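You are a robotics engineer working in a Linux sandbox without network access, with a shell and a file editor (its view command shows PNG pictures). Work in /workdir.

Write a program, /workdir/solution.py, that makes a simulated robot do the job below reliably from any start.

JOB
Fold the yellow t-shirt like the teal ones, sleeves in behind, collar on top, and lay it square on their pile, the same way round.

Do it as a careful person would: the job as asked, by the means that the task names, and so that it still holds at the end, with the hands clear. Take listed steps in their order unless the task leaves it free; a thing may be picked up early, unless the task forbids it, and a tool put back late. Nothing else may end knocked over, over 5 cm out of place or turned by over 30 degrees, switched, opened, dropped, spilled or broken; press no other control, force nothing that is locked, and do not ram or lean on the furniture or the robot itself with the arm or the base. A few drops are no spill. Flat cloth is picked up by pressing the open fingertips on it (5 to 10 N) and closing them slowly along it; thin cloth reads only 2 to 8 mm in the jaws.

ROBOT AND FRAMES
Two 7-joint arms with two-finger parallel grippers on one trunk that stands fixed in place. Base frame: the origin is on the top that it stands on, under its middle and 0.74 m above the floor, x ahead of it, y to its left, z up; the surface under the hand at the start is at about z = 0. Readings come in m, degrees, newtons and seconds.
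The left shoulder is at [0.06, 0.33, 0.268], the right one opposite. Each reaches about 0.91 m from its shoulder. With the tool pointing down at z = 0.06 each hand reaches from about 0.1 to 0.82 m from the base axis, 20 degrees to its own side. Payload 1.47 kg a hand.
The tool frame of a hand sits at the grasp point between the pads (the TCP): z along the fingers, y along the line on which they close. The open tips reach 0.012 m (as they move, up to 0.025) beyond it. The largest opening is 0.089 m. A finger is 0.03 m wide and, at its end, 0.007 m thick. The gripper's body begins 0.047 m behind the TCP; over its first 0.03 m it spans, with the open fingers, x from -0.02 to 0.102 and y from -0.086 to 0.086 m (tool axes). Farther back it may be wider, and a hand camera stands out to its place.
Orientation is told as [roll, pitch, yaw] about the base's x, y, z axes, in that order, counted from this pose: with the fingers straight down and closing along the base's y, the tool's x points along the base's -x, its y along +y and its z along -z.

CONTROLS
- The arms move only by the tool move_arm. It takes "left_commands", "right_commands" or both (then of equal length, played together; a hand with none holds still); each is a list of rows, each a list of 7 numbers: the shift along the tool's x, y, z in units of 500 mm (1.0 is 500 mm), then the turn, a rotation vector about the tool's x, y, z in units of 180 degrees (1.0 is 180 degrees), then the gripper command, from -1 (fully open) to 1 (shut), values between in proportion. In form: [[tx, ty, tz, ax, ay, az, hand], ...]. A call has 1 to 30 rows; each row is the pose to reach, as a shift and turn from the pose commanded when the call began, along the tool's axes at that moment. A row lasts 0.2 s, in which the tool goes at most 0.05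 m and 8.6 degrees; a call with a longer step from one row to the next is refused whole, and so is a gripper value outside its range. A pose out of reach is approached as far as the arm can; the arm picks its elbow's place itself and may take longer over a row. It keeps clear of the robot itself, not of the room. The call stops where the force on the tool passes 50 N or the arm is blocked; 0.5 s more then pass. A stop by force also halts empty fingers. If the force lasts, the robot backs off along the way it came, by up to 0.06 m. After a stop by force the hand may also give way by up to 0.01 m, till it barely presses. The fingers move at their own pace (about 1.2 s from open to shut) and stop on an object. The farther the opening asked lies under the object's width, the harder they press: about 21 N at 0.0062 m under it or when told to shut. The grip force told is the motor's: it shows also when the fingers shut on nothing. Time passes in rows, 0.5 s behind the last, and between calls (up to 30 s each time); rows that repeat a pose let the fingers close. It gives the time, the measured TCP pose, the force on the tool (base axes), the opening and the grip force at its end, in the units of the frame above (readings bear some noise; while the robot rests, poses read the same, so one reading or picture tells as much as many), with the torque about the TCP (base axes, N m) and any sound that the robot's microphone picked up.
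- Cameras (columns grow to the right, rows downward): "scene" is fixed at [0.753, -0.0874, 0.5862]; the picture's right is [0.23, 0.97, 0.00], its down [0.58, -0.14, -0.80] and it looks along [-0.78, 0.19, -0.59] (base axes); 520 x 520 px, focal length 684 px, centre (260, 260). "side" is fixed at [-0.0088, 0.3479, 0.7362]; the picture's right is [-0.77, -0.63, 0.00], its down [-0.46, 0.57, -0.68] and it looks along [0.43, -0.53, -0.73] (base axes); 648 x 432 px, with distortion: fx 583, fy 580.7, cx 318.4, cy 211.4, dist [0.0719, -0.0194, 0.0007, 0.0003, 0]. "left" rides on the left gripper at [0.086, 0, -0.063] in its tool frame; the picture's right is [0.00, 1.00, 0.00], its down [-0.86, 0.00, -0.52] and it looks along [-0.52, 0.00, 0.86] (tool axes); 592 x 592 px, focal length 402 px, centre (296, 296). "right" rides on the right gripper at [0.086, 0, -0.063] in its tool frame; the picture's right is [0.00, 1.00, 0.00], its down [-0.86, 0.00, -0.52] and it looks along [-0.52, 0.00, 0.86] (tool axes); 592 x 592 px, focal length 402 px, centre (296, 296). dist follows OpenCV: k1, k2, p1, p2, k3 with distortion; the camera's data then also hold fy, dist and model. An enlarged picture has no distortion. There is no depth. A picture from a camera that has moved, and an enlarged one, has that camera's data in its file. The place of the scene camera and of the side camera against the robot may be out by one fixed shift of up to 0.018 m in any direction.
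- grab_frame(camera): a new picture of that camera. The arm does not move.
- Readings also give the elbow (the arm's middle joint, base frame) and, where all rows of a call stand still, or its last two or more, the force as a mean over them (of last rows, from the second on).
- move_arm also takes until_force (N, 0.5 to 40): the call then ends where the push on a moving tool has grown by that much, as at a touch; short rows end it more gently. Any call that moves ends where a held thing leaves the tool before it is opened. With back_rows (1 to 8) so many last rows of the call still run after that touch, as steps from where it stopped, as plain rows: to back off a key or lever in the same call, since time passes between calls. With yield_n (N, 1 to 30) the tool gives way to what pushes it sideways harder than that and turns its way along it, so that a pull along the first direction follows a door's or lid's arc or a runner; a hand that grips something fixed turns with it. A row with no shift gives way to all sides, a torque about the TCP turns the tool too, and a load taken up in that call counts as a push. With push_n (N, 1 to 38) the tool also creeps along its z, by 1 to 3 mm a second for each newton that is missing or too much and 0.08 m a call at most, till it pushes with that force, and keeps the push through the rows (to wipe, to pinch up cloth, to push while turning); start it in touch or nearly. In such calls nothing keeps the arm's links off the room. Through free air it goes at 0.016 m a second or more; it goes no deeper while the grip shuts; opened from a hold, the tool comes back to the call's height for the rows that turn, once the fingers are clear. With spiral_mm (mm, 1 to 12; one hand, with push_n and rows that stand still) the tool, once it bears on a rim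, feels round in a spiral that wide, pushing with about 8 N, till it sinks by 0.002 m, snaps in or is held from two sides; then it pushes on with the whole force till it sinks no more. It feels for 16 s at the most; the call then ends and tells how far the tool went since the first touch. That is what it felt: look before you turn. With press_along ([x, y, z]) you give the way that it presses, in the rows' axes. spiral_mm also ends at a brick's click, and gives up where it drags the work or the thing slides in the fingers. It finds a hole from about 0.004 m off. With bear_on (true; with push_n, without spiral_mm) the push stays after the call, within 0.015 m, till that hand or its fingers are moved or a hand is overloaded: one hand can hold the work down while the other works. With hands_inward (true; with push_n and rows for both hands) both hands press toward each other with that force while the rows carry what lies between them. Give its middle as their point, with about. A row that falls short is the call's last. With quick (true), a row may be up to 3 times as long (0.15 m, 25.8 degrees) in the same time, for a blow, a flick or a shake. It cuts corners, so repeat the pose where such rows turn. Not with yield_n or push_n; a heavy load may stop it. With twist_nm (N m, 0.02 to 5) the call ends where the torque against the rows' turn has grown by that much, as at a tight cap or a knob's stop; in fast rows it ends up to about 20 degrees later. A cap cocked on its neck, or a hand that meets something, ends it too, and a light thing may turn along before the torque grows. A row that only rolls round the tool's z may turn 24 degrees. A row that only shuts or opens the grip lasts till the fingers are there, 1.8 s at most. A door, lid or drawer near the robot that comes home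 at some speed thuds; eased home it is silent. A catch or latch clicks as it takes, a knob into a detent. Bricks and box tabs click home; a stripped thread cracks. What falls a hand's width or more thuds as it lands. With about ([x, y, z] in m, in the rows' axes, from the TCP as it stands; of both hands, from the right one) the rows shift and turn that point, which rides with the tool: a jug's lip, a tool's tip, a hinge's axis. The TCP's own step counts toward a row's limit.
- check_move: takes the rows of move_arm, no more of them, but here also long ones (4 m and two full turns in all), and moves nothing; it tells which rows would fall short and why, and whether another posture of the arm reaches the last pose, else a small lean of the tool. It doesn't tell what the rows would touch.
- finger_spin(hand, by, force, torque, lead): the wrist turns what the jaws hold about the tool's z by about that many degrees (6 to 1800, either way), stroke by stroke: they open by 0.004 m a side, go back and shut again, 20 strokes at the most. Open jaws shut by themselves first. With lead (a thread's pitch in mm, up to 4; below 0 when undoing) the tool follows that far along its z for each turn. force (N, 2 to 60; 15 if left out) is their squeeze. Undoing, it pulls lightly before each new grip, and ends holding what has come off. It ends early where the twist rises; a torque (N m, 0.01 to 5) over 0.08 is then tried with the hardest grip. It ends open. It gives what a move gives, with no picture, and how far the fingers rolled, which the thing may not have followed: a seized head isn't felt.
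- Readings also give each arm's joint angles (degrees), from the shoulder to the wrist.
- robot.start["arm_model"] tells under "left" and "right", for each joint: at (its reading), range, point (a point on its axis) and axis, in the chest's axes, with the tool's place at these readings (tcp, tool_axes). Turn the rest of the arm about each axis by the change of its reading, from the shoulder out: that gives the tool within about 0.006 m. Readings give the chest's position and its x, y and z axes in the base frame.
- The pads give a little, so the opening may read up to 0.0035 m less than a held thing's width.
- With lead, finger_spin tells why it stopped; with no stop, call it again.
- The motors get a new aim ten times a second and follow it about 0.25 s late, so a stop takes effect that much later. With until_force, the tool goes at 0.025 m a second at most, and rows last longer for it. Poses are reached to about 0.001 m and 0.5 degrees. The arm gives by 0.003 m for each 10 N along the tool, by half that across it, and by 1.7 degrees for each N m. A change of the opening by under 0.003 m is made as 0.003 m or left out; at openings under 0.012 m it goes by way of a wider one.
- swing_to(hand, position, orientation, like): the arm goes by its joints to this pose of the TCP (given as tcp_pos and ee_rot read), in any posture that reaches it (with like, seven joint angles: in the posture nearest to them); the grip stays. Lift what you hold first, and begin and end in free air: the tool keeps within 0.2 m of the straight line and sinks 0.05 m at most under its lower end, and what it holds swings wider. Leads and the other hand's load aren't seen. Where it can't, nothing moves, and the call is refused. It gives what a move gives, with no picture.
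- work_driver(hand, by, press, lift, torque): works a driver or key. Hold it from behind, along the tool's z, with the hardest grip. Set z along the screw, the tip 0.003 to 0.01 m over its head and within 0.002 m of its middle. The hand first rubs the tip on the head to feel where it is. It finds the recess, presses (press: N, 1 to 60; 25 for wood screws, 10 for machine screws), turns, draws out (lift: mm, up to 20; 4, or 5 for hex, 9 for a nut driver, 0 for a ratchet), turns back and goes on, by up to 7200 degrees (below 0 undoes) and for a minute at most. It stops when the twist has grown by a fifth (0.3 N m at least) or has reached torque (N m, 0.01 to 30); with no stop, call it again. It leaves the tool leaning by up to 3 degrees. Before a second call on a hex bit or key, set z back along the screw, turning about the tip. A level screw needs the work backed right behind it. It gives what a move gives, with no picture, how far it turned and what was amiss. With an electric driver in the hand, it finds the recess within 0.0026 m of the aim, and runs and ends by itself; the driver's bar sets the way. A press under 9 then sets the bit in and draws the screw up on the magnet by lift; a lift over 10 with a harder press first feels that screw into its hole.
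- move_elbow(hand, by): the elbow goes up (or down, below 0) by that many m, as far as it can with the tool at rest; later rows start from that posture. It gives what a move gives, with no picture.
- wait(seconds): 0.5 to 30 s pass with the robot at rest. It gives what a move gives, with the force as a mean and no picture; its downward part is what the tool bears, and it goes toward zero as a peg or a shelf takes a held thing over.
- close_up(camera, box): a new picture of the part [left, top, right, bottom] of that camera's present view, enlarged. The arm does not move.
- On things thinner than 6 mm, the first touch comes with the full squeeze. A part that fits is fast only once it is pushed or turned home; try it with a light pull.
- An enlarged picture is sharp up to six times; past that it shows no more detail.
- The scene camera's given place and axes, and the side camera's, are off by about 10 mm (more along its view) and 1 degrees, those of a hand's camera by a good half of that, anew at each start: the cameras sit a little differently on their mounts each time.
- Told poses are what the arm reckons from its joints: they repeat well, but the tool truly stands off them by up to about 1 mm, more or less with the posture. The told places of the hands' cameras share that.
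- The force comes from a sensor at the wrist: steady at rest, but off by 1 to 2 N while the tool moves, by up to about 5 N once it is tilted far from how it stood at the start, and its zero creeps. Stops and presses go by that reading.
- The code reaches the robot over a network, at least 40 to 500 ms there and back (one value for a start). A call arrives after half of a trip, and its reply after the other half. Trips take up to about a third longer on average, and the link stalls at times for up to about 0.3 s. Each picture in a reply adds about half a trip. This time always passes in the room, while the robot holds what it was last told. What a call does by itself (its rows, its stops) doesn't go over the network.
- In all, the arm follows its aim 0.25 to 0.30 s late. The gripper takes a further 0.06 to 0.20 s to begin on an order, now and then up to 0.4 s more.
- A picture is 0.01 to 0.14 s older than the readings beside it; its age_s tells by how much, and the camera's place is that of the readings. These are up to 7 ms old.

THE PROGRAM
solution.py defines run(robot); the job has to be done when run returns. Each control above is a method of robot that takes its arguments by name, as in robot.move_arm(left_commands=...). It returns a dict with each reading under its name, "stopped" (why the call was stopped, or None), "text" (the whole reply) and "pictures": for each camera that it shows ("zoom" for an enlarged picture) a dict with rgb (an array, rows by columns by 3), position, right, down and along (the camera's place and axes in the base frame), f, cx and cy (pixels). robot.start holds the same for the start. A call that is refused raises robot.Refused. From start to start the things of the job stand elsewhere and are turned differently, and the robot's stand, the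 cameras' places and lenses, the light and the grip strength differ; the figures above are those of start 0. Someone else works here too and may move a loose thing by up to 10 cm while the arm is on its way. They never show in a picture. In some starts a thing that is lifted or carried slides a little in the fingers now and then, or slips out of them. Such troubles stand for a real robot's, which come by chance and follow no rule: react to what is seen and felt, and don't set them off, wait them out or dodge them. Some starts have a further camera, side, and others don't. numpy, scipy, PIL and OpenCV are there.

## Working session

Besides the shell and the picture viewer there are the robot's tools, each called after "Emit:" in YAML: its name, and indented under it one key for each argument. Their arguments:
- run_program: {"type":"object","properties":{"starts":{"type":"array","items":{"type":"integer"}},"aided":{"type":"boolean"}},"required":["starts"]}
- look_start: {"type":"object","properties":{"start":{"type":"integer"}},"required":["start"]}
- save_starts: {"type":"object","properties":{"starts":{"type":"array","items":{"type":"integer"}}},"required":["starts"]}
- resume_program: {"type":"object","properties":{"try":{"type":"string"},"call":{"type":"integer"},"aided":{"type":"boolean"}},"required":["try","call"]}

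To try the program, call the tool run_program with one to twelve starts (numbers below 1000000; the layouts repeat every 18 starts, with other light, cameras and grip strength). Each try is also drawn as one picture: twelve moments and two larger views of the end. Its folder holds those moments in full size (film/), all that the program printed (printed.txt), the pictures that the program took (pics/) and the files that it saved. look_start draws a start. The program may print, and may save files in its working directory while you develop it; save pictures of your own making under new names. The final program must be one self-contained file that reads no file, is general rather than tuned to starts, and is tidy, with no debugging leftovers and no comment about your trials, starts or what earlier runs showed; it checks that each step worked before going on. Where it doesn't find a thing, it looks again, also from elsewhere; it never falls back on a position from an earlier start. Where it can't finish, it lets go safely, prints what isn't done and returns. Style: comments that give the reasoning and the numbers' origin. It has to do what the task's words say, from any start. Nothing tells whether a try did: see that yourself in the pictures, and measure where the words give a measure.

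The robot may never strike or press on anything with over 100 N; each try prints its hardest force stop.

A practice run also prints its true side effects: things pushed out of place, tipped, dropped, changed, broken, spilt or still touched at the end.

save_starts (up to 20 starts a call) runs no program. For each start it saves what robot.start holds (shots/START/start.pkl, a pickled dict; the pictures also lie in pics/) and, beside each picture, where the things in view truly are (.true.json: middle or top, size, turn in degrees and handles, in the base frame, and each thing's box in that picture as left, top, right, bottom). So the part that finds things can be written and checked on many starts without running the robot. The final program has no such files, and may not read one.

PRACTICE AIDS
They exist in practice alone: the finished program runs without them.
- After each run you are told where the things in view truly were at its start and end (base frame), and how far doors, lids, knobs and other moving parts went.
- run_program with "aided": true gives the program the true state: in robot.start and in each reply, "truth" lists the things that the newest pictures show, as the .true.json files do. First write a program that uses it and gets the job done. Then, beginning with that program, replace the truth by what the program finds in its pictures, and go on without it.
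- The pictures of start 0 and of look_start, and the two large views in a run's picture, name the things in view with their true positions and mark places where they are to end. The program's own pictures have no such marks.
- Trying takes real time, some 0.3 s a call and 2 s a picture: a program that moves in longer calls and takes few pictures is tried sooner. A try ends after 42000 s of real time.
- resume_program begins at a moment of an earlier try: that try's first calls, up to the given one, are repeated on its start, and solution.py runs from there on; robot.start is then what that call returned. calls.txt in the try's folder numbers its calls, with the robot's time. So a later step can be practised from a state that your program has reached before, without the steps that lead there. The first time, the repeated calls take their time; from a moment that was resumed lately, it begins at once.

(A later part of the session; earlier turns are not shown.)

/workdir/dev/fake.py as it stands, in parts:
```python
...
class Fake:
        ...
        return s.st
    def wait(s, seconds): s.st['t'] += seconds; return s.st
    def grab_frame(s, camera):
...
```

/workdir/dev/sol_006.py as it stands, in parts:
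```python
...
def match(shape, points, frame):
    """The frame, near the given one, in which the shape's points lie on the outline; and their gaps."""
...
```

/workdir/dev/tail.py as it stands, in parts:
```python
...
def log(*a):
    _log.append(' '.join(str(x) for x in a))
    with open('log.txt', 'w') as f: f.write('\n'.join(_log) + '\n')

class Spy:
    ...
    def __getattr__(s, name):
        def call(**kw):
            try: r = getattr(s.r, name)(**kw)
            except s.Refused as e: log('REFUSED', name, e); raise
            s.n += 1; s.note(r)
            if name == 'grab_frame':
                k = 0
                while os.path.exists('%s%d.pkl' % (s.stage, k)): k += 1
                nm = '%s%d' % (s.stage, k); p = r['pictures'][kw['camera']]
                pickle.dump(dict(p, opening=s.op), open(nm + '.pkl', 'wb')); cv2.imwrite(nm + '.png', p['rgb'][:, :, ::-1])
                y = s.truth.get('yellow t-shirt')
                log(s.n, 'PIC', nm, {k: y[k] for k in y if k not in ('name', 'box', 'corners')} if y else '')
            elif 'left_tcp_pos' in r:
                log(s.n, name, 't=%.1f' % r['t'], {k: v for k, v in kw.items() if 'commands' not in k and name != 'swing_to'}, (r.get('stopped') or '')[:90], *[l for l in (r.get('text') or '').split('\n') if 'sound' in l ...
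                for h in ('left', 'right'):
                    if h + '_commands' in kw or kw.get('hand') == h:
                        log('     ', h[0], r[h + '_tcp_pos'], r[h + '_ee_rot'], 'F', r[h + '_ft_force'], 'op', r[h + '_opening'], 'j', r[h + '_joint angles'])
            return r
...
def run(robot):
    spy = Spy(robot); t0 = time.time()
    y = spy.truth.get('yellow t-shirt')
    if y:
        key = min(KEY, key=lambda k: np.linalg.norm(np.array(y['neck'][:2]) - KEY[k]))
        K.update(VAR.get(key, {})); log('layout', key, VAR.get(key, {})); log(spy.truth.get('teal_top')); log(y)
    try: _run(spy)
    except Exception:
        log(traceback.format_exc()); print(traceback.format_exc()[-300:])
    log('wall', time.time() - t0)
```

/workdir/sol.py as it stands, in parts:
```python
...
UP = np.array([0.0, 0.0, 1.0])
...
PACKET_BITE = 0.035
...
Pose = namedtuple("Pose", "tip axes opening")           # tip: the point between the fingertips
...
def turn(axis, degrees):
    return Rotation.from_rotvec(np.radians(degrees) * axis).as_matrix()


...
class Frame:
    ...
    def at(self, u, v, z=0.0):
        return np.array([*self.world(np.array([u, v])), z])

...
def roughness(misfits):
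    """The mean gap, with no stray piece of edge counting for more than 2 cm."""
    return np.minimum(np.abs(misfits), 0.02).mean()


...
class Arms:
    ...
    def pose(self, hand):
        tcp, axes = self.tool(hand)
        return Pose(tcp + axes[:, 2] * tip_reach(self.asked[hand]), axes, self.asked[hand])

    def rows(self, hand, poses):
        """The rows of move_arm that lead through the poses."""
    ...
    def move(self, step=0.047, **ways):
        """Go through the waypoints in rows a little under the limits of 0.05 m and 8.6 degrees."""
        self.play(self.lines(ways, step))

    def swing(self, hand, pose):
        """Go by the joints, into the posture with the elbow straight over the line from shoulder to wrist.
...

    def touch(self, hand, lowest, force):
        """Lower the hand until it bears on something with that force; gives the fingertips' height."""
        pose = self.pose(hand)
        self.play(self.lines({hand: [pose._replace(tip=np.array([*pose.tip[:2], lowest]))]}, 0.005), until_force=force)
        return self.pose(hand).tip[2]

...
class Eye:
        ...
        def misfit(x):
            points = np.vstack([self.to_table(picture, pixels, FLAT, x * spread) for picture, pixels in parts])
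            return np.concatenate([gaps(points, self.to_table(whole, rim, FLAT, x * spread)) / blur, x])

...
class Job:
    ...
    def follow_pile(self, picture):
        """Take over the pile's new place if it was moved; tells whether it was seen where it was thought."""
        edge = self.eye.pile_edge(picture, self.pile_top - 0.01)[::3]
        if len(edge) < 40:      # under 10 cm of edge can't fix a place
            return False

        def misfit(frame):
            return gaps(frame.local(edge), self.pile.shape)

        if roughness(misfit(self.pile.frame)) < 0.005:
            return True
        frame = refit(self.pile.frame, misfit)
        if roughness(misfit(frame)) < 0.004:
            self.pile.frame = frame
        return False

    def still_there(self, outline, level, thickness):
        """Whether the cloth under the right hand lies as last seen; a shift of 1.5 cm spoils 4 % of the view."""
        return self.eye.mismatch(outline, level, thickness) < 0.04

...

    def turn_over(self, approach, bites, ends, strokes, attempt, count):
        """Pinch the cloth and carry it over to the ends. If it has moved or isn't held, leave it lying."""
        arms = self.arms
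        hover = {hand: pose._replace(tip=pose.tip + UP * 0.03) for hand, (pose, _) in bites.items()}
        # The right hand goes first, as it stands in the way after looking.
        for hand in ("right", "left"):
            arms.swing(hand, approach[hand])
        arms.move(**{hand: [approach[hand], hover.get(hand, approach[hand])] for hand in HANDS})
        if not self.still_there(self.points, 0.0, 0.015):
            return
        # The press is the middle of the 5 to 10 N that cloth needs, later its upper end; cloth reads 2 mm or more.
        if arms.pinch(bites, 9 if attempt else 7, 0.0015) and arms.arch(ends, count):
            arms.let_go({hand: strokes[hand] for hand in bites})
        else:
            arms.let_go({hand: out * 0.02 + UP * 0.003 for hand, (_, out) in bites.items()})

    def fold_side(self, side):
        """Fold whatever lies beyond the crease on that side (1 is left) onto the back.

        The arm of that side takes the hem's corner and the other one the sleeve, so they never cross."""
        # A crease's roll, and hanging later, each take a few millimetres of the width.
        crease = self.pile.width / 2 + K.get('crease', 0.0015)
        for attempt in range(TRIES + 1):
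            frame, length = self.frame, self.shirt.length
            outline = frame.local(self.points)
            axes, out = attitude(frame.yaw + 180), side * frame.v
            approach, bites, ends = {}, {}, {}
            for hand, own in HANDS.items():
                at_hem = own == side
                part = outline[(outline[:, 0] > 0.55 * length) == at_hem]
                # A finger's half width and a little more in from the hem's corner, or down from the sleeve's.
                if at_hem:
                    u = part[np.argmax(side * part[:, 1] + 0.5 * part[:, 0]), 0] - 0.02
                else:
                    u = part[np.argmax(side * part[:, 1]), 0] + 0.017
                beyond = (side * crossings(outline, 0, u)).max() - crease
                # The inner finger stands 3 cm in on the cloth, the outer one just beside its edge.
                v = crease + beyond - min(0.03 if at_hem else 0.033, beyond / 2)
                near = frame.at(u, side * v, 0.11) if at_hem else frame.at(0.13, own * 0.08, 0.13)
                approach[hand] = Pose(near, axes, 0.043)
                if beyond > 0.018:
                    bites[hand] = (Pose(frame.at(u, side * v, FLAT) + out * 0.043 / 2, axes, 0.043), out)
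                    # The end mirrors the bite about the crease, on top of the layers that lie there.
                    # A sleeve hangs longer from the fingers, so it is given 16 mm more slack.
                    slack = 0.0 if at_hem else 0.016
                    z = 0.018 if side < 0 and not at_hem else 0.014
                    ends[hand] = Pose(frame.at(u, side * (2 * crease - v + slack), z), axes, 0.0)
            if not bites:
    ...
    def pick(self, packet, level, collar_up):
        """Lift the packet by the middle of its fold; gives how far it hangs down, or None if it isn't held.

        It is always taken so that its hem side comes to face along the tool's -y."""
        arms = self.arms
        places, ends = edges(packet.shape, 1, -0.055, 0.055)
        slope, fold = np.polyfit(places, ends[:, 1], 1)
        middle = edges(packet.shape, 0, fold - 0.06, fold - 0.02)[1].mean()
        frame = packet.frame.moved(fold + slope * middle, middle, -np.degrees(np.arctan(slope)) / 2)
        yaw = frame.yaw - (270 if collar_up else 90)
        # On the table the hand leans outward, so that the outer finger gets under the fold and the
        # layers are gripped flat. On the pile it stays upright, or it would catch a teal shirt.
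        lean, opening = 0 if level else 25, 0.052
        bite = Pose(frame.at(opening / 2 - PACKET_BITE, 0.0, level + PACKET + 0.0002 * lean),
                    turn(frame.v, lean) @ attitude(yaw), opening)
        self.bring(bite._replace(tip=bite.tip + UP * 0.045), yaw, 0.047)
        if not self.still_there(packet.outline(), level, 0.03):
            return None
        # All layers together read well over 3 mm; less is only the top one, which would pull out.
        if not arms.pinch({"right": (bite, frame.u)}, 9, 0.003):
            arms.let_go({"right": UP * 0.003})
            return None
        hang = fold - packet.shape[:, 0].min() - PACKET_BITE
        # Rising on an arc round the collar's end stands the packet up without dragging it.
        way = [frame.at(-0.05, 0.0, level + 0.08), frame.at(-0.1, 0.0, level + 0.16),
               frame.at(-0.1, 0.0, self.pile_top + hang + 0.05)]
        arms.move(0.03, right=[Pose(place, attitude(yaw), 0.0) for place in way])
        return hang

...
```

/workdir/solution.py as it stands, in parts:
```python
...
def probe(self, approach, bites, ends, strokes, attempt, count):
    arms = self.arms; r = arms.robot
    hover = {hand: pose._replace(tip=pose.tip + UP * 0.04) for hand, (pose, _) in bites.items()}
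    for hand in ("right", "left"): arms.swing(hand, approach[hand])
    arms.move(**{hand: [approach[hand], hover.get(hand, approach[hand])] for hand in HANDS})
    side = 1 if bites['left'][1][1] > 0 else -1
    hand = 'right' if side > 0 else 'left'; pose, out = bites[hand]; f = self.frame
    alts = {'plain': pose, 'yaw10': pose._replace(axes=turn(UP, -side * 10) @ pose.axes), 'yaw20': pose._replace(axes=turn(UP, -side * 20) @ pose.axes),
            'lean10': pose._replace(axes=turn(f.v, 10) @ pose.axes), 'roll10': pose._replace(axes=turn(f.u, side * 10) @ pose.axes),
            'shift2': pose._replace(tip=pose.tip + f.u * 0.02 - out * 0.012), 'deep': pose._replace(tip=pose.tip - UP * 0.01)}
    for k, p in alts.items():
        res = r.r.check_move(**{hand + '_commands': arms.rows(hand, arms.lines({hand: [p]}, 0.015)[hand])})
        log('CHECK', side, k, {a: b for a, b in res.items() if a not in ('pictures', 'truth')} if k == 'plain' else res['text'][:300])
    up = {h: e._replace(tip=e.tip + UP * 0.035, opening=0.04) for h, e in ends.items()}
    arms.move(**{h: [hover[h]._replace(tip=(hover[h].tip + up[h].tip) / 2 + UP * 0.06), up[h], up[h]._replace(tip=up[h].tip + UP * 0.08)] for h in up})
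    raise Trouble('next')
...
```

View /workdir/view/a.png

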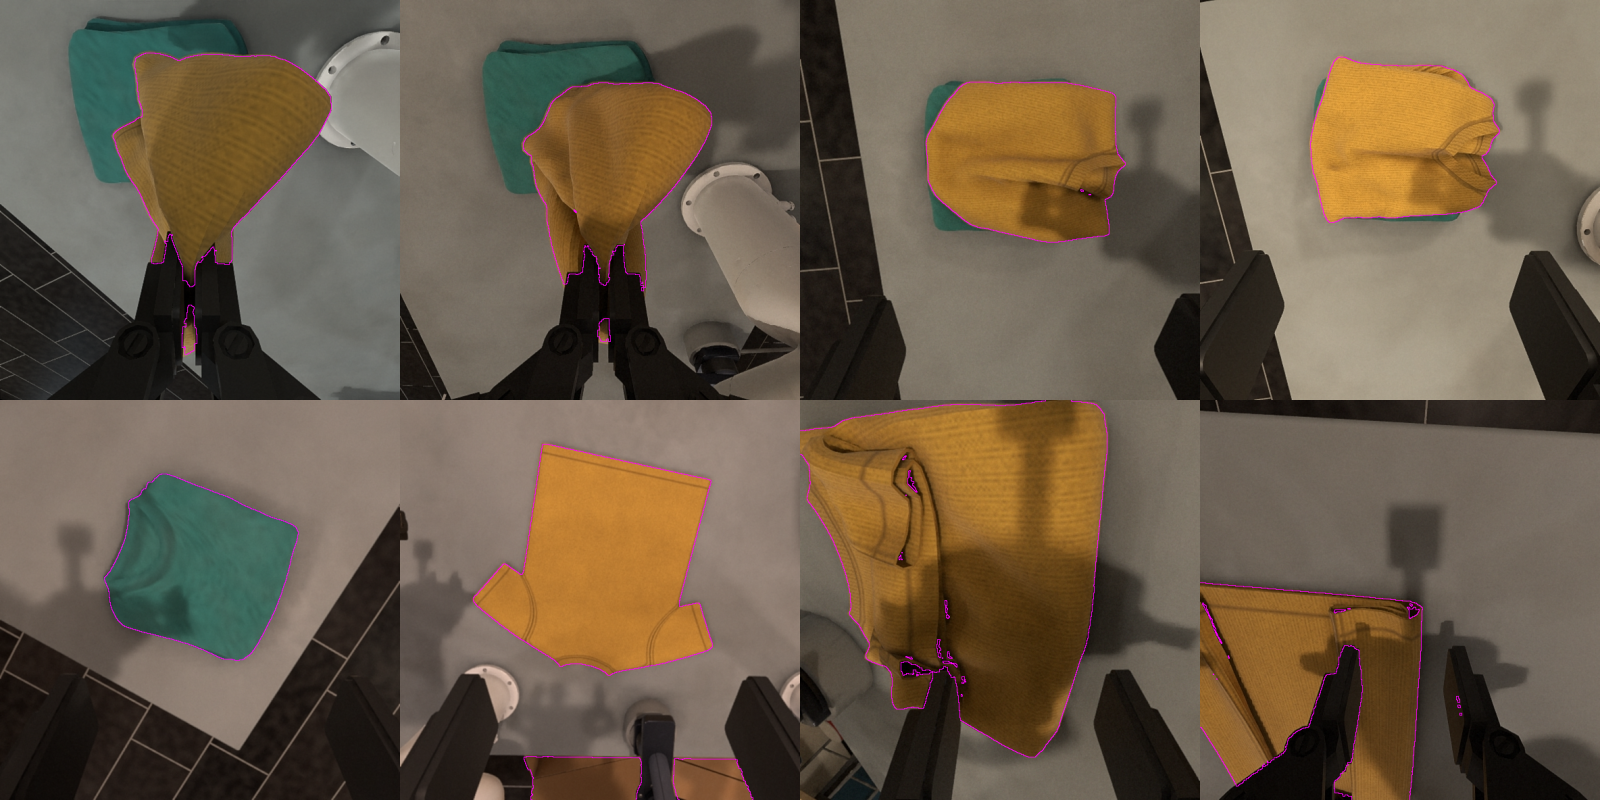

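```bash
cd /workdir; python3 - <<'E'
s=open('sol.py').read()
a=s.index('    def turn_over('); b=s.index('        if not self.still_there(self.points, 0.0, 0.015):')
s=s[:a]+'''    def turn_over(self, approach, bites, ends, strokes, attempt, count):
        """Pinch the cloth and carry it over to the ends. If it has moved or isn't held, leave it lying."""
        arms = self.arms
        # The right hand goes first, as it stands over the shirt after looking.
        for hand in ("right", "left"):
            arms.swing(hand, approach[hand])
        bites = {hand: (arms.cleared(hand, pose, self.frame.v), out) for hand, (pose, out) in bites.items()}
        arms.move(**{hand: [pose._replace(tip=pose.tip + UP * 0.03)] for hand, (pose, _) in bites.items()})
'''+s[b:]
s=s.replace('''    def touch(self, hand, lowest, force):''','''    def cleared(self, hand, pose, axis):
        """The pose, leaned about the axis where the wrist would else meet the other arm's shoulder."""
        for lean in (0, 6, 12):
            leaned = pose._replace(axes=turn(axis, lean) @ pose.axes)
            way = [leaned._replace(tip=pose.tip + UP * z) for z in (0.03, -0.005)]
            if "fall short" not in self.robot.check_move(**{hand + "_commands": self.rows(hand, way)})["text"]:
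                return leaned
        return pose

    def touch(self, hand, lowest, force):''')
s=s.replace('''near = frame.at(u, side * v, 0.11) if at_hem else frame.at(0.13, own * 0.08, 0.13)
                approach[hand] = Pose(near, axes, 0.043)''','''# The sleeve's hand comes from nearer the middle, as it has to reach round the trunk.
                near = frame.at(u, side * v, 0.11) if at_hem else frame.at(u + 0.06, side * crease, 0.13)
                approach[hand] = Pose(near, axes, 0.043)''')
s=s.replace("K.get('crease', 0.0015)","K.get('crease', 0.0005)")
s=s.replace("lean, opening = 0 if level else 25, 0.052","lean, opening = 0 if level else 25, PACKET_BITE + 0.017")
s=s.replace("if roughness(misfit(self.pile.frame)) < 0.005:","if roughness(misfit(self.pile.frame)) < 0.0055:")
open('sol.py','w').write(s)
t=open('dev/tail.py').read()
t=t.replace("K.update(VAR.get(key, {})); log(","K.update(VAR.get(key, {})); globals().update({k: v for k, v in K.items() if k.isupper()}); log(")
t=t.replace("            elif 'left_tcp_pos' in r:","            elif name == 'check_move':\n                if 'short' in r['text']: log(s.n, '  >> check', r['text'][:150])\n            elif 'left_tcp_pos' in r:")
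open('dev/tail.py','w').write(t)
f=open('dev/fake.py').read()
if 'check_move' not in f: f=f.replace("    def wait(s","    def check_move(s, **kw): return {'text': 'every row is in reach', 'stopped': None}\n    def wait(s")
open('dev/fake.py','w').write(f)
E
cat > dev/x9.py <<'E'
VAR = {13: {}, 11: {}, 17: {}, 1: {}, 16: {}, 6: {},
       12: dict(PACKET_BITE=0.05), 10: dict(PACKET_BITE=0.05), 4: dict(PACKET_BITE=0.05),
       5: dict(PACKET_BITE=0.026), 14: dict(PACKET_BITE=0.026), 2: dict(PACKET_BITE=0.026)}
E
cat sol.py dev/tail.py dev/x9.py > solution.py; python3 dev/fake.py 13 17 2 2>&1 | tail -20
```

```text
Done: the shirt is folded and lies square on the pile.
13 ok, t = 140.4 /tmp/tmp3d8oha1r
Done: the shirt is folded and lies square on the pile.
17 ok, t = 138.8 /tmp/tmpjapu0_zc
Done: the shirt is folded and lies square on the pile.
2 ok, t = 139.2 /tmp/tmp_wxndbe0
```

Emit:
run_program:
  starts: [13,11,17,1,16,6,12,10,4,5,14,2]
  aided: true

```text
start 13: the program ran to its end; ended at 61 s after 37 calls; force stops 0; side effects: none; picture: runs/009_start13/film.png
truly, at the start (base frame, m): yellow t-shirt middle [0.255, 0.021, 0.002], its own corners (two of the hem, then the upper outer ends) [[0.417, 0.217, 0.002], [0.491, -0.075, 0.003], [0.213, -0.227, 0.003], [0.101, 0.219, 0.003]], the middle of its top edge [0.081, -0.023, 0.002], 100% lying open; folded teal t-shirt middle [0.326, -0.374, 0.03], turned 67.0 degrees; folded teal t-shirt middle [0.323, -0.376, 0.01], turned 64.0 degrees; shelf pin box middle [0.39, 0.505, 0.009], turned 174.0 degrees
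truly, at the end (base frame, m): yellow t-shirt middle [0.257, 0.03, 0.002], its own corners (two of the hem, then the upper outer ends) [[0.411, 0.232, 0.002], [0.496, -0.057, 0.002], [0.224, -0.219, 0.003], [0.099, 0.222, 0.001]], the middle of its top edge [0.084, -0.02, 0.002], 100% lying open; shelf pin box middle [0.39, 0.505, 0.009], turned 174.0 degrees; wax tin middle [0.25, 0.57, 0.009], turned 78.0 degrees
truly, parts that move: brown mailer left lid wing turns from 90 (shut) to 0 (open) degrees: 0 at the start, 0 to 0 on the way, 0 at the end
Stopped, as an arm was stopped (stopped in row 4 (left hand): the arm was blocked (arm near the other arm); the commanded pose is now the measured one). Not done: folding in the left side, folding in the right side, folding up the hem, laying the shirt on the pile, smoothing it, leaving it neat and square.

start 11: the program ran to its end; ended at 137 s after 77 calls; force stops 0; side effects: none; picture: runs/009_start11/film.png
truly, at the start (base frame, m): yellow t-shirt middle [0.284, 0.055, 0.002], its own corners (two of the hem, then the upper outer ends) [[0.465, 0.234, 0.002], [0.509, -0.063, 0.003], [0.218, -0.187, 0.003], [0.15, 0.268, 0.003]], the middle of its top edge [0.106, 0.029, 0.002], 100% lying open; folded teal t-shirt middle [0.333, -0.353, 0.03], turned 107.0 degrees; folded teal t-shirt middle [0.33, -0.363, 0.01], turned 104.0 degrees
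truly, at the end (base frame, m): yellow t-shirt middle [0.339, -0.353, 0.053], its own corners (two of the hem, then the upper outer ends) [[0.254, -0.416, 0.046], [0.246, -0.344, 0.044], [0.326, -0.392, 0.048], [0.31, -0.314, 0.054]], the middle of its top edge [0.239, -0.377, 0.056], 27% lying open; folded teal t-shirt middle [0.333, -0.353, 0.03], turned 107.0 degrees
Done: the shirt is folded and lies square on the pile.

start 17: the program ran to its end; ended at 141 s after 77 calls; force stops 0; side effects: none; picture: runs/009_start17/film.png
truly, at the start (base frame, m): yellow t-shirt middle [0.301, 0.096, 0.002], its own corners (two of the hem, then the upper outer ends) [[0.531, 0.205, 0.002], [0.474, -0.091, 0.003], [0.158, -0.111, 0.003], [0.246, 0.341, 0.003]], the middle of its top edge [0.125, 0.13, 0.002], 100% lying open; folded teal t-shirt middle [0.443, -0.353, 0.03], turned 101.0 degrees; folded teal t-shirt middle [0.439, -0.362, 0.01], turned 98.0 degrees
truly, at the end (base frame, m): yellow t-shirt middle [0.446, -0.359, 0.055], its own corners (two of the hem, then the upper outer ends) [[0.364, -0.454, 0.041], [0.378, -0.342, 0.043], [0.443, -0.411, 0.049], [0.416, -0.316, 0.058]], the middle of its top edge [0.345, -0.362, 0.041], 28% lying open; folded teal t-shirt middle [0.443, -0.353, 0.03], turned 101.0 degrees; folded teal t-shirt middle [0.439, -0.363, 0.01], turned 98.0 degrees
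Done: the shirt is folded and lies square on the pile.

start 1: the program ran to its end; ended at 140 s after 77 calls; force stops 0; side effects: none; picture: runs/009_start1/film.png
truly, at the start (base frame, m): yellow t-shirt middle [0.351, 0.04, 0.002], its own corners (two of the hem, then the upper outer ends) [[0.523, 0.227, 0.002], [0.581, -0.068, 0.003], [0.296, -0.205, 0.003], [0.208, 0.246, 0.003]], the middle of its top edge [0.175, 0.005, 0.002], 100% lying open; folded teal t-shirt middle [0.424, -0.419, 0.03], turned 76.0 degrees; folded teal t-shirt middle [0.42, -0.423, 0.01], turned 73.0 degrees
truly, at the end (base frame, m): yellow t-shirt middle [0.42, -0.42, 0.054], its own corners (two of the hem, then the upper outer ends) [[0.355, -0.436, 0.043], [0.361, -0.369, 0.042], [0.388, -0.463, 0.056], [0.394, -0.383, 0.062]], the middle of its top edge [0.327, -0.387, 0.039], 27% lying open; folded teal t-shirt middle [0.425, -0.42, 0.03], turned 76.0 degrees; folded teal t-shirt middle [0.421, -0.423, 0.01], turned 73.0 degrees
Done: the shirt is folded and lies square on the pile.

start 16: the program ran to its end; ended at 140 s after 77 calls; force stops 0; side effects: none; picture: runs/009_start16/film.png
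truly, at the start (base frame, m): yellow t-shirt middle [0.322, 0.045, 0.002], its own corners (two of the hem, then the upper outer ends) [[0.508, 0.219, 0.002], [0.544, -0.08, 0.002], [0.249, -0.195, 0.003], [0.195, 0.262, 0.003]], the middle of its top edge [0.143, 0.024, 0.002], 100% lying open; folded teal t-shirt middle [0.403, -0.391, 0.03], turned 59.0 degrees; folded teal t-shirt middle [0.401, -0.396, 0.01], turned 56.0 degrees; shelf pin box middle [0.44, 0.505, 0.009], turned 174.0 degrees
truly, at the end (base frame, m): yellow t-shirt middle [0.404, -0.395, 0.054], its own corners (two of the hem, then the upper outer ends) [[0.296, -0.379, 0.051], [0.352, -0.328, 0.057], [0.375, -0.412, 0.045], [0.411, -0.352, 0.054]], the middle of its top edge [0.325, -0.335, 0.07], 27% lying open; folded teal t-shirt middle [0.401, -0.396, 0.01], turned 56.0 degrees; shelf pin box middle [0.44, 0.505, 0.009], turned 174.0 degrees; wax tin middle [0.3, 0.57, 0.009], turned 78.0 degrees; brown mailer left inner wall middle [0.445, 0.601, 0.002], turned to 0.0 degrees (shut 90.0, open 0.0); brown mailer left wall top middle [0.445, 0.635, 0.002], turned to 0.0 degrees (shut 90.0, open 0.0); brown mailer left outer wall middle [0.445, 0.67, 0.002], turned to -0.0 degrees (shut 90.0, open 0.0); brown mailer left back ear middle [0.356, 0.679, 0.002], turned to 0.0 degrees (shut 90.0, open 0.0); brown mailer left lid wing middle [0.265, 0.69, 0.002], turned to 0.0 degrees (shut 90.0, open 0.0); brown mailer left front ear middle [0.534, 0.679, 0.002], turned to -0.0 degrees (shut 90.0, open 0.0)
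truly, parts that move: brown mailer left inner wall turns from 90 (shut) to 0 (open) degrees: 0 at the start, 0 to 0 on the way, 0 at the end; brown mailer left wall top turns from 90 (shut) to 0 (open) degrees: 0 at the start, 0 to 0 on the way, 0 at the end; brown mailer left outer wall turns from 90 (shut) to 0 (open) degrees: -0 at the start, -0 to -0 on the way, -0 at the end; brown mailer left back ear turns from 90 (shut) to 0 (open) degrees: 0 at the start, 0 to 0 on the way, 0 at the end; brown mailer left lid wing turns from 90 (shut) to 0 (open) degrees: 0 at the start, 0 to 0 on the way, 0 at the end; brown mailer left front ear turns from 90 (shut) to 0 (open) degrees: -0 at the start, -0 to -0 on the way, -0 at the end
Done: the shirt is folded and lies square on the pile.

start 6: the program ran to its end; ended at 132 s after 74 calls; force stops 0; side effects: none; picture: runs/009_start6/film.png
truly, at the start (base frame, m): yellow t-shirt middle [0.317, 0.004, 0.002], its own corners (two of the hem, then the upper outer ends) [[0.515, 0.163, 0.002], [0.528, -0.138, 0.003], [0.226, -0.231, 0.003], [0.206, 0.229, 0.003]], the middle of its top edge [0.137, -0.004, 0.002], 100% lying open; folded teal t-shirt middle [0.283, -0.432, 0.03], turned 93.0 degrees; folded teal t-shirt middle [0.277, -0.438, 0.01], turned 91.0 degrees
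truly, at the end (base frame, m): yellow t-shirt middle [0.291, -0.433, 0.053], its own corners (two of the hem, then the upper outer ends) [[0.19, -0.498, 0.045], [0.196, -0.403, 0.048], [0.272, -0.457, 0.05], [0.263, -0.398, 0.055]], the middle of its top edge [0.192, -0.432, 0.061], 27% lying open; folded teal t-shirt middle [0.284, -0.432, 0.03], turned 93.0 degrees; shelf pin box middle [0.44, 0.455, 0.009], turned 174.0 degrees; folded teal t-shirt middle [0.278, -0.438, 0.01], turned 90.0 degrees; brown mailer left inner wall middle [0.445, 0.551, 0.002], turned to 0.0 degrees (shut 90.0, open 0.0); brown mailer left wall top middle [0.445, 0.585, 0.002], turned to 0.0 degrees (shut 90.0, open 0.0); brown mailer left outer wall middle [0.445, 0.62, 0.002], turned to -0.0 degrees (shut 90.0, open 0.0); brown mailer left front ear middle [0.534, 0.629, 0.002], turned to -0.0 degrees (shut 90.0, open 0.0)
truly, parts that move: brown mailer left inner wall turns from 90 (shut) to 0 (open) degrees: 0 at the start, 0 to 0 on the way, 0 at the end; brown mailer left wall top turns from 90 (shut) to 0 (open) degrees: 0 at the start, 0 to 0 on the way, 0 at the end; brown mailer left outer wall turns from 90 (shut) to 0 (open) degrees: -0 at the start, -0 to -0 on the way, -0 at the end; brown mailer left front ear turns from 90 (shut) to 0 (open) degrees: -0 at the start, -0 to -0 on the way, -0 at the end
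Done: the shirt is folded and lies square on the pile.

start 12: the program ran to its end; ended at 143 s after 77 calls; force stops 0; side effects: none; picture: runs/009_start12/film.png
truly, at the start (base frame, m): yellow t-shirt middle [0.255, 0.052, 0.002], its own corners (two of the hem, then the upper outer ends) [[0.492, 0.146, 0.002], [0.416, -0.145, 0.003], [0.099, -0.145, 0.003], [0.216, 0.3, 0.003]], the middle of its top edge [0.081, 0.098, 0.002], 100% lying open; folded teal t-shirt middle [0.375, -0.368, 0.03], turned 86.0 degrees; folded teal t-shirt middle [0.37, -0.372, 0.01], turned 84.0 degrees
truly, at the end (base frame, m): yellow t-shirt middle [0.379, -0.369, 0.053], its own corners (two of the hem, then the upper outer ends) [[0.274, -0.4, 0.045], [0.282, -0.317, 0.051], [0.376, -0.422, 0.049], [0.375, -0.336, 0.052]], the middle of its top edge [0.281, -0.356, 0.045], 26% lying open; folded teal t-shirt middle [0.376, -0.368, 0.03], turned 86.0 degrees; folded teal t-shirt middle [0.37, -0.372, 0.01], turned 84.0 degrees; brown mailer left outer wall middle [0.395, 0.67, 0.002], turned to -0.0 degrees (shut 90.0, open 0.0); brown mailer left front ear middle [0.484, 0.679, 0.002], turned to -0.0 degrees (shut 90.0, open 0.0)
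truly, parts that move: brown mailer left inner wall turns from 90 (shut) to 0 (open) degrees: 0 at the start, 0 to 0 on the way, 0 at the end; brown mailer left wall top turns from 90 (shut) to 0 (open) degrees: 0 at the start, 0 to 0 on the way, 0 at the end; brown mailer left outer wall turns from 90 (shut) to 0 (open) degrees: -0 at the start, -0 to -0 on the way, -0 at the end; brown mailer left back ear turns from 90 (shut) to 0 (open) degrees: 0 at the start, 0 to 0 on the way, 0 at the end; brown mailer left front ear turns from 90 (shut) to 0 (open) degrees: -0 at the start, -0 to -0 on the way, -0 at the end
Done: the shirt is folded and lies square on the pile.

start 10: the program ran to its end; ended at 137 s after 74 calls; force stops 0; side effects: none; picture: runs/009_start10/film.png
truly, at the start (base frame, m): yellow t-shirt middle [0.288, -0.018, 0.002], its own corners (two of the hem, then the upper outer ends) [[0.444, 0.183, 0.002], [0.527, -0.107, 0.002], [0.254, -0.267, 0.003], [0.128, 0.175, 0.003]], the middle of its top edge [0.115, -0.068, 0.002], 100% lying open; folded teal t-shirt middle [0.269, -0.433, 0.03], turned 59.0 degrees; folded teal t-shirt middle [0.268, -0.438, 0.01], turned 57.0 degrees
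truly, at the end (base frame, m): yellow t-shirt middle [0.277, -0.439, 0.054], its own corners (two of the hem, then the upper outer ends) [[0.15, -0.428, 0.045], [0.215, -0.353, 0.053], [0.24, -0.466, 0.054], [0.282, -0.412, 0.058]], the middle of its top edge [0.199, -0.38, 0.049], 27% lying open; shelf pin box middle [0.39, 0.455, 0.009], turned 174.0 degrees; folded teal t-shirt middle [0.27, -0.434, 0.03], turned 59.0 degrees; folded teal t-shirt middle [0.268, -0.438, 0.01], turned 57.0 degrees; brown mailer left inner wall middle [0.395, 0.551, 0.002], turned to 0.0 degrees (shut 90.0, open 0.0); wax tin middle [0.25, 0.52, 0.009], turned 78.0 degrees; brown mailer left wall top middle [0.395, 0.585, 0.002], turned to 0.0 degrees (shut 90.0, open 0.0); brown mailer left outer wall middle [0.395, 0.62, 0.002], turned to -0.0 degrees (shut 90.0, open 0.0); brown mailer left back ear middle [0.306, 0.629, 0.002], turned to 0.0 degrees (shut 90.0, open 0.0); brown mailer left front ear middle [0.484, 0.629, 0.002], turned to -0.0 degrees (shut 90.0, open 0.0); brown mailer left lid wing middle [0.215, 0.64, 0.002], turned to 0.0 degrees (shut 90.0, open 0.0)
truly, parts that move: brown mailer left inner wall turns from 90 (shut) to 0 (open) degrees: 0 at the start, 0 to 0 on the way, 0 at the end; brown mailer left wall top turns from 90 (shut) to 0 (open) degrees: 0 at the start, 0 to 0 on the way, 0 at the end; brown mailer left outer wall turns from 90 (shut) to 0 (open) degrees: -0 at the start, -0 to -0 on the way, -0 at the end; brown mailer left back ear turns from 90 (shut) to 0 (open) degrees: 0 at the start, 0 to 0 on the way, 0 at the end; brown mailer left front ear turns from 90 (shut) to 0 (open) degrees: -0 at the start, -0 to -0 on the way, -0 at the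 end; brown mailer left lid wing turns from 90 (shut) to 0 (open) degrees: 0 at the start, 0 to 0 on the way, 0 at the end
Done: the shirt is folded and lies square on the pile.

start 4: the program ran to its end; ended at 154 s after 77 calls; force stops 0; side effects: none; picture: runs/009_start4/film.png
truly, at the start (base frame, m): yellow t-shirt middle [0.28, -0.043, 0.002], its own corners (two of the hem, then the upper outer ends) [[0.447, 0.149, 0.002], [0.513, -0.145, 0.003], [0.232, -0.29, 0.003], [0.131, 0.159, 0.003]], the middle of its top edge [0.105, -0.083, 0.002], 100% lying open; folded teal t-shirt middle [0.345, -0.474, 0.03], turned 82.0 degrees; folded teal t-shirt middle [0.34, -0.478, 0.01], turned 79.0 degrees
truly, at the end (base frame, m): yellow t-shirt middle [0.35, -0.476, 0.054], its own corners (two of the hem, then the upper outer ends) [[0.242, -0.495, 0.048], [0.262, -0.411, 0.048], [0.33, -0.515, 0.051], [0.336, -0.444, 0.056]], the middle of its top edge [0.251, -0.457, 0.049], 27% lying open; folded teal t-shirt middle [0.345, -0.474, 0.03], turned 82.0 degrees; folded teal t-shirt middle [0.34, -0.478, 0.01], turned 79.0 degrees
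Done: the shirt is folded and lies square on the pile.

start 5: the program ran to its end; ended at 136 s after 74 calls; force stops 0; side effects: none; picture: runs/009_start5/film.png
truly, at the start (base frame, m): yellow t-shirt middle [0.273, 0.026, 0.002], its own corners (two of the hem, then the upper outer ends) [[0.49, 0.16, 0.002], [0.465, -0.14, 0.003], [0.154, -0.195, 0.003], [0.191, 0.264, 0.003]], the middle of its top edge [0.094, 0.041, 0.002], 100% lying open; folded teal t-shirt middle [0.292, -0.365, 0.03], turned 118.0 degrees; folded teal t-shirt middle [0.291, -0.373, 0.01], turned 115.0 degrees
truly, at the end (base frame, m): yellow t-shirt middle [0.291, -0.366, 0.055], its own corners (two of the hem, then the upper outer ends) [[0.245, -0.46, 0.04], [0.214, -0.364, 0.042], [0.279, -0.412, 0.055], [0.252, -0.347, 0.062]], the middle of its top edge [0.202, -0.395, 0.049], 27% lying open; folded teal t-shirt middle [0.293, -0.365, 0.03], turned 118.0 degrees; folded teal t-shirt middle [0.291, -0.373, 0.01], turned 115.0 degrees
Done: the shirt is folded and lies square on the pile.

start 14: the program ran to its end; ended at 197 s after 91 calls; force stops 0; side effects: none; picture: runs/009_start14/film.png
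truly, at the start (base frame, m): yellow t-shirt middle [0.276, 0.04, 0.002], its own corners (two of the hem, then the upper outer ends) [[0.485, 0.186, 0.002], [0.478, -0.115, 0.003], [0.17, -0.188, 0.003], [0.18, 0.273, 0.003]], the middle of its top edge [0.096, 0.044, 0.002], 100% lying open; folded teal t-shirt middle [0.383, -0.359, 0.03], turned 96.0 degrees; folded teal t-shirt middle [0.378, -0.367, 0.01], turned 93.0 degrees
truly, at the end (base frame, m): yellow t-shirt middle [0.379, -0.359, 0.057], its own corners (two of the hem, then the upper outer ends) [[0.308, -0.392, 0.052], [0.306, -0.359, 0.046], [0.313, -0.387, 0.056], [0.311, -0.335, 0.059]], the middle of its top edge [0.296, -0.335, 0.06], 25% lying open; folded teal t-shirt middle [0.384, -0.359, 0.03], turned 96.0 degrees; shelf pin box middle [0.39, 0.505, 0.009], turned 174.0 degrees; folded teal t-shirt middle [0.378, -0.367, 0.01], turned 93.0 degrees
Stopped, as the shirt measures 0.207 by 0.174 m, the pile 0.192 by 0.173 m. Not done: leaving it neat and square.

start 2: the program ran to its end; ended at 140 s after 77 calls; force stops 0; side effects: none; picture: runs/009_start2/film.png
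truly, at the start (base frame, m): yellow t-shirt middle [0.293, -0.067, 0.002], its own corners (two of the hem, then the upper outer ends) [[0.467, 0.119, 0.002], [0.522, -0.177, 0.003], [0.236, -0.312, 0.003], [0.152, 0.141, 0.003]], the middle of its top edge [0.116, -0.1, 0.002], 100% lying open; folded teal t-shirt middle [0.362, -0.463, 0.03], turned 120.0 degrees; folded teal t-shirt middle [0.362, -0.47, 0.01], turned 118.0 degrees
truly, at the end (base frame, m): yellow t-shirt middle [0.363, -0.458, 0.054], its own corners (two of the hem, then the upper outer ends) [[0.308, -0.575, 0.026], [0.272, -0.465, 0.054], [0.375, -0.49, 0.052], [0.339, -0.43, 0.051]], the middle of its top edge [0.278, -0.501, 0.045], 28% lying open; shelf pin box middle [0.44, 0.405, 0.009], turned 174.0 degrees; folded teal t-shirt middle [0.363, -0.463, 0.03], turned 120.0 degrees; wax tin middle [0.3, 0.47, 0.009], turned 78.0 degrees; brown mailer left inner wall middle [0.445, 0.501, 0.002], turned to 0.0 degrees (shut 90.0, open 0.0); brown mailer left wall top middle [0.445, 0.535, 0.002], turned to 0.0 degrees (shut 90.0, open 0.0); brown mailer left outer wall middle [0.445, 0.57, 0.002], turned to -0.0 degrees (shut 90.0, open 0.0); brown mailer left back ear middle [0.356, 0.579, 0.002], turned to 0.0 degrees (shut 90.0, open 0.0); brown mailer left lid wing middle [0.265, 0.59, 0.002], turned to 0.0 degrees (shut 90.0, open 0.0); brown mailer left front ear middle [0.534, 0.579, 0.002], turned to -0.0 degrees (shut 90.0, open 0.0); brown mailer back wall middle [0.354, 0.7, 0.002], turned to -0.0 degrees (shut 90.0, open 0.0); brown mailer middle [0.445, 0.7, 0.002], turned 90.0 degrees; brown mailer lid middle [0.266, 0.7, 0.002], turned to -0.0 degrees (shut 90.0, open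 0.0)
truly, parts that move: brown mailer left inner wall turns from 90 (shut) to 0 (open) degrees: 0 at the start, 0 to 0 on the way, 0 at the end; brown mailer left wall top turns from 90 (shut) to 0 (open) degrees: 0 at the start, 0 to 0 on the way, 0 at the end; brown mailer left outer wall turns from 90 (shut) to 0 (open) degrees: -0 at the start, -0 to -0 on the way, -0 at the end; brown mailer left back ear turns from 90 (shut) to 0 (open) degrees: 0 at the start, 0 to 0 on the way, 0 at the end; brown mailer left lid wing turns from 90 (shut) to 0 (open) degrees: 0 at the start, 0 to 0 on the way, 0 at the end; brown mailer left front ear turns from 90 (shut) to 0 (open) degrees: -0 at the start, -0 to -0 on the way, -0 at the end; brown mailer back wall turns from 90 (shut) to 0 (open) degrees: -0 at the start, -0 to -0 on the way, -0 at the end; brown mailer lid turns from 90 (shut) to 0 (open) degrees: -0 at the start, -0 to -0 on the way, -0 at the end
Done: the shirt is folded and lies square on the pile.
```

```bash
cd /workdir; cat > last.py <<'E'
import sys,glob,os,re,subprocess,shutil
# copies the last h picture of each try to hz.pkl, and prints a summary line for each
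run=sys.argv[1]
for d in sorted(glob.glob(f'runs/{run}_start*'),key=lambda d:int(d.split('start')[1])):
    hs=sorted(f for f in glob.glob(d+'/h[0-9].pkl'))
    if hs: shutil.copy(hs[-1],d+'/hz.pkl')
    t=open(d+'/log.txt').read(); out=[]
    for l in t.split('\n'):
        if m:=re.match(r'  >> (fold_hem|find_packet) \[.*\] \S+ (\S+) filled (\S+)(?: level \S+ offset (\S+))?',l): out.append(f"{m[1][0:6:5]} {m[2]} {m[3]} {m[4] or ''}")
        elif m:=re.match(r'  >> pick (\S+) .* op (\S+)',l): out.append(f'pick {m[1][:5]} op {m[2]}')
        elif re.match(r'  >> pinch False|  !!|REF|\d+ +>> check',l): out.append(l.strip()[:70])
        elif m:=re.match(r'layout \d+ (.*)',l): out.append(m[1])
    print(d.split('start')[1],' | '.join(out))
E
python3 last.py 009; COLS=6 RES=0.001 python3 stages.py 009 c0,hz 11,17,1,16,6,12,10,4,5,14,2,2; sed -n '/== fold_side/,$p' runs/009_start13/log.txt | sed 's/F \[[^]]*\]//' | cut -c1-200
```

```text
1 {} | fh 0.194x0.176 0.90  | pick 0.158 op 0.004 | fp 0.200x0.168 0.88 0.0185 | fp 0.196x0.169 0.90 0.0159
2 {'PACKET_BITE': 0.026} | fh 0.189x0.183 0.88  | pick 0.161 op 0.0048 | fp 0.209x0.178 0.85 0.0162 | fp 0.203x0.176 0.87 0.0107
4 {'PACKET_BITE': 0.05} | fh 0.198x0.172 0.90  | pick 0.144 op 0.0081 | fp 0.204x0.169 0.88 0.0132 | fp 0.204x0.169 0.90 0.0130
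5 {'PACKET_BITE': 0.026} | fh 0.197x0.187 0.87  | pick 0.169 op 0.0039 | fp 0.214x0.177 0.82 0.0189 | fp 0.210x0.182 0.81 0.0154
6 {} | fh 0.194x0.178 0.88  | pick 0.157 op 0.0085 | fp 0.200x0.170 0.90 0.0088 | fp 0.204x0.171 0.89 0.0086
10 {'PACKET_BITE': 0.05} | fh 0.192x0.173 0.90  | pick 0.140 op 0.0087 | fp 0.203x0.166 0.88 0.0099 | fp 0.201x0.166 0.90 0.0070
11 {} | fh 0.201x0.181 0.86  | pick 0.162 op 0.0059 | fp 0.203x0.166 0.88 0.0138 | fp 0.201x0.166 0.90 0.0121
12 {'PACKET_BITE': 0.05} | fh 0.188x0.180 0.86  | pick 0.136 op 0.0092 | fp 0.200x0.168 0.86 0.0185 | fp 0.201x0.165 0.89 0.0158
13 {} | 19   >> check right hand would fall short: row 1, 2 (row 1: the arm wo | 20   >> check right hand would fall short: row 1, 2 (row 1: the arm wo | 21   >> check right hand would fall short: row 2 (row 2: the arm would | >> pinch False [0.0, 0.0] | 32   >> check right hand would fall short: row 1, 2 (row 1: the arm wo | 33   >> check right hand would fall short: row 1, 2 (row 1: the arm wo | 34   >> check right hand would fall short: row 2 (row 2: the arm would | !! fold_side Trouble('an arm was stopped (stopped in row 4 (left hand)
14 {'PACKET_BITE': 0.026} | fh 0.197x0.179 0.89  | pick 0.168 op 0.0038 | fp 0.217x0.156 0.84 0.0287 | pick 0.185 op 0.0053 | fp 0.215x0.168 0.79 0.0164 | fp 0.207x0.174 0.77 0.0121 | !! inspect Trouble('the shirt measures 0.207 by 0.174 m, the pile 0.19
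16 {} | fh 0.194x0.178 0.91  | pick 0.157 op 0.0072 | fp 0.206x0.168 0.87 0.0167 | fp 0.204x0.168 0.89 0.0124
17 {} | fh 0.203x0.180 0.87  | pick 0.163 op 0.0041 | fp 0.215x0.176 0.82 0.0149 | fp 0.214x0.176 0.84 0.0139
== fold_side after call 15
16 swing_to t=32.0 {} 
      r [0.223, 0.1011, 0.1427] [-0.2, 0.1, -166.0]  op 0.0888 j [65.8, 4.4, 3.5, 126.7, -0.3, 48.6, 55.6]
17 swing_to t=33.7 {} 
      l [0.4051, 0.1798, 0.1345] [0.1, 0.0, -165.9]  op 0.0296 j [17.2, -10.0, 6.3, 144.4, 1.6, 45.5, 36.3]
19   >> check right hand would fall short: row 1, 2 (row 1: the arm would meet the robot's body; short by 0.01 m and 0.0 degrees; no clear posture reaches the last 
20   >> check right hand would fall short: row 1, 2 (row 1: the arm would meet the robot's body; short by 0.005 m and 0.0 degrees; no clear posture reaches the last
21   >> check right hand would fall short: row 2 (row 2: the arm would meet the robot's body; short by 0.029 m and 0.0 degrees; no clear posture reaches the last po
22 move_arm t=36.3 {} 
      l [0.4002, 0.2019, 0.0567] [-0.1, -0.2, -165.9]  op 0.0424 j [15.5, -0.5, 5.1, 150.5, 0.2, 30.3, 34.6]
      r [0.1333, 0.209, 0.0561] [0.2, -0.1, -165.7]  op 0.0432 j [75.2, 27.5, 7.5, 110.3, -5.1, 42.7, 71.4]
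== mismatch after call 22
23 PIC m0 {'centre': [0.255, 0.021, 0.002], 'top_z': 0.008, 'own_corners': [[0.417, 0.217, 0.002], [0.491, -0.075, 0.003], [0.213, -0.227, 0.003], [0.101, 0.219, 0.003]], 'lies_open': 1.0, 'neck': [0.
  >> mismatch 0.000
24 move_arm t=37.7 {} 
      l [0.4, 0.2011, 0.0427] [-0.1, -0.2, -165.9]  op 0.0424 j [15.5, 2.1, 5.2, 150.7, -0.3, 27.5, 35.1]
      r [0.1338, 0.21, 0.0468] [0.1, -0.1, -165.8]  op 0.0432 j [77.0, 28.5, 5.5, 110.4, -3.9, 41.3, 70.6]
25 move_arm t=40.6 {'push_n': 7} 
      l [0.4054, 0.1819, 0.0268] [0.1, 0.0, -165.9]  op 0.0 j [16.9, 6.8, 6.0, 148.7, -1.5, 24.4, 38.3]
      r [0.1381, 0.1907, 0.0298] [-0.1, -0.1, -165.7]  op 0.0 j [76.1, 27.8, 5.5, 115.3, -4.0, 37.1, 69.9]
  >> pinch False [0.0, 0.0]
26 move_arm t=43.8 {} 
      l [0.4001, 0.2015, 0.1093] [0.2, 0.1, -165.9]  op 0.03 j [15.3, -9.2, 5.4, 148.6, 1.5, 40.4, 33.7]
      r [0.1329, 0.2102, 0.112] [-0.1, -0.1, -165.7]  op 0.03 j [76.1, 21.9, 6.7, 108.5, -3.1, 49.8, 70.1]
27 move_arm t=48.4 {} 
      l [0.3796, 0.3397, 0.2246] [-0.1, -0.1, -179.8]  op 0.03 j [8.9, -29.9, -9.3, 144.9, -5.2, 64.9, 3.2]
      r [0.2492, 0.0184, 0.3813] [0.0, 20.0, -166.0]  op 0.0888 j [60.0, -25.7, 8.2, 120.9, -13.1, 72.9, 56.4]
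28 PIC b+0 {'centre': [0.257, 0.03, 0.002], 'top_z': 0.008, 'own_corners': [[0.411, 0.232, 0.002], [0.496, -0.057, 0.002], [0.224, -0.219, 0.003], [0.099, 0.222, 0.001]], 'lies_open': 1.0, 'neck': [0.
  >> track [ 0.0875 -0.0199] 16.2 box [-0.0124 -0.2356] [0.3831 0.232 ]
29 swing_to t=50.5 {} 
      r [0.2274, 0.1108, 0.1424] [0.0, 0.0, -163.7]  op 0.0888 j [66.5, 6.5, 2.7, 124.1, -0.4, 49.4, 53.1]
30 swing_to t=52.2 {} 
      l [0.4003, 0.1936, 0.1342] [0.0, -0.1, -163.6]  op 0.03 j [-4.0, -13.0, 25.8, 146.1, 7.9, 46.0, 32.1]
32   >> check right hand would fall short: row 1, 2 (row 1: the arm would meet the other arm; short by 0.018 m and 0.0 degrees; no clear posture reaches the last po
33   >> check right hand would fall short: row 1, 2 (row 1: the arm would meet the robot's body; short by 0.008 m and 0.0 degrees; no clear posture reaches the last
34   >> check right hand would fall short: row 2 (row 2: the arm would meet the robot's body; short by 0.032 m and 0.0 degrees; no clear posture reaches the last po
35 move_arm t=54.9 {} stopped in row 4 (left hand): the arm was blocked (arm near the other arm); the commanded 
      l [0.3953, 0.21, 0.0759] [0.0, 0.0, -163.8]  op 0.0424 j [-5.4, -5.8, 25.6, 151.5, 4.5, 33.8, 32.6]
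      r [0.1554, 0.1879, 0.0767] [0.1, -0.2, -163.8]  op 0.0432 j [73.3, 22.4, 6.6, 114.3, -3.5, 43.7, 65.8]
  !! fold_side Trouble('an arm was stopped (stopped in row 4 (left hand): the arm was blocked (arm near the other arm); the commanded pose is now the measured one)')
36 move_arm t=57.9 {} 
      l [0.3955, 0.2105, 0.2255] [0.1, 0.1, -163.8]  op 0.0296 j [-3.4, -23.6, 20.8, 138.9, 9.2, 63.4, 27.9]
37 move_arm t=61.0 {} 
      r [0.1583, 0.1878, 0.2255] [0.0, 0.0, -164.0]  op 0.0296 j [71.7, 11.1, 8.2, 103.8, -1.7, 65.2, 64.5]
wall 232.53064346313477
```

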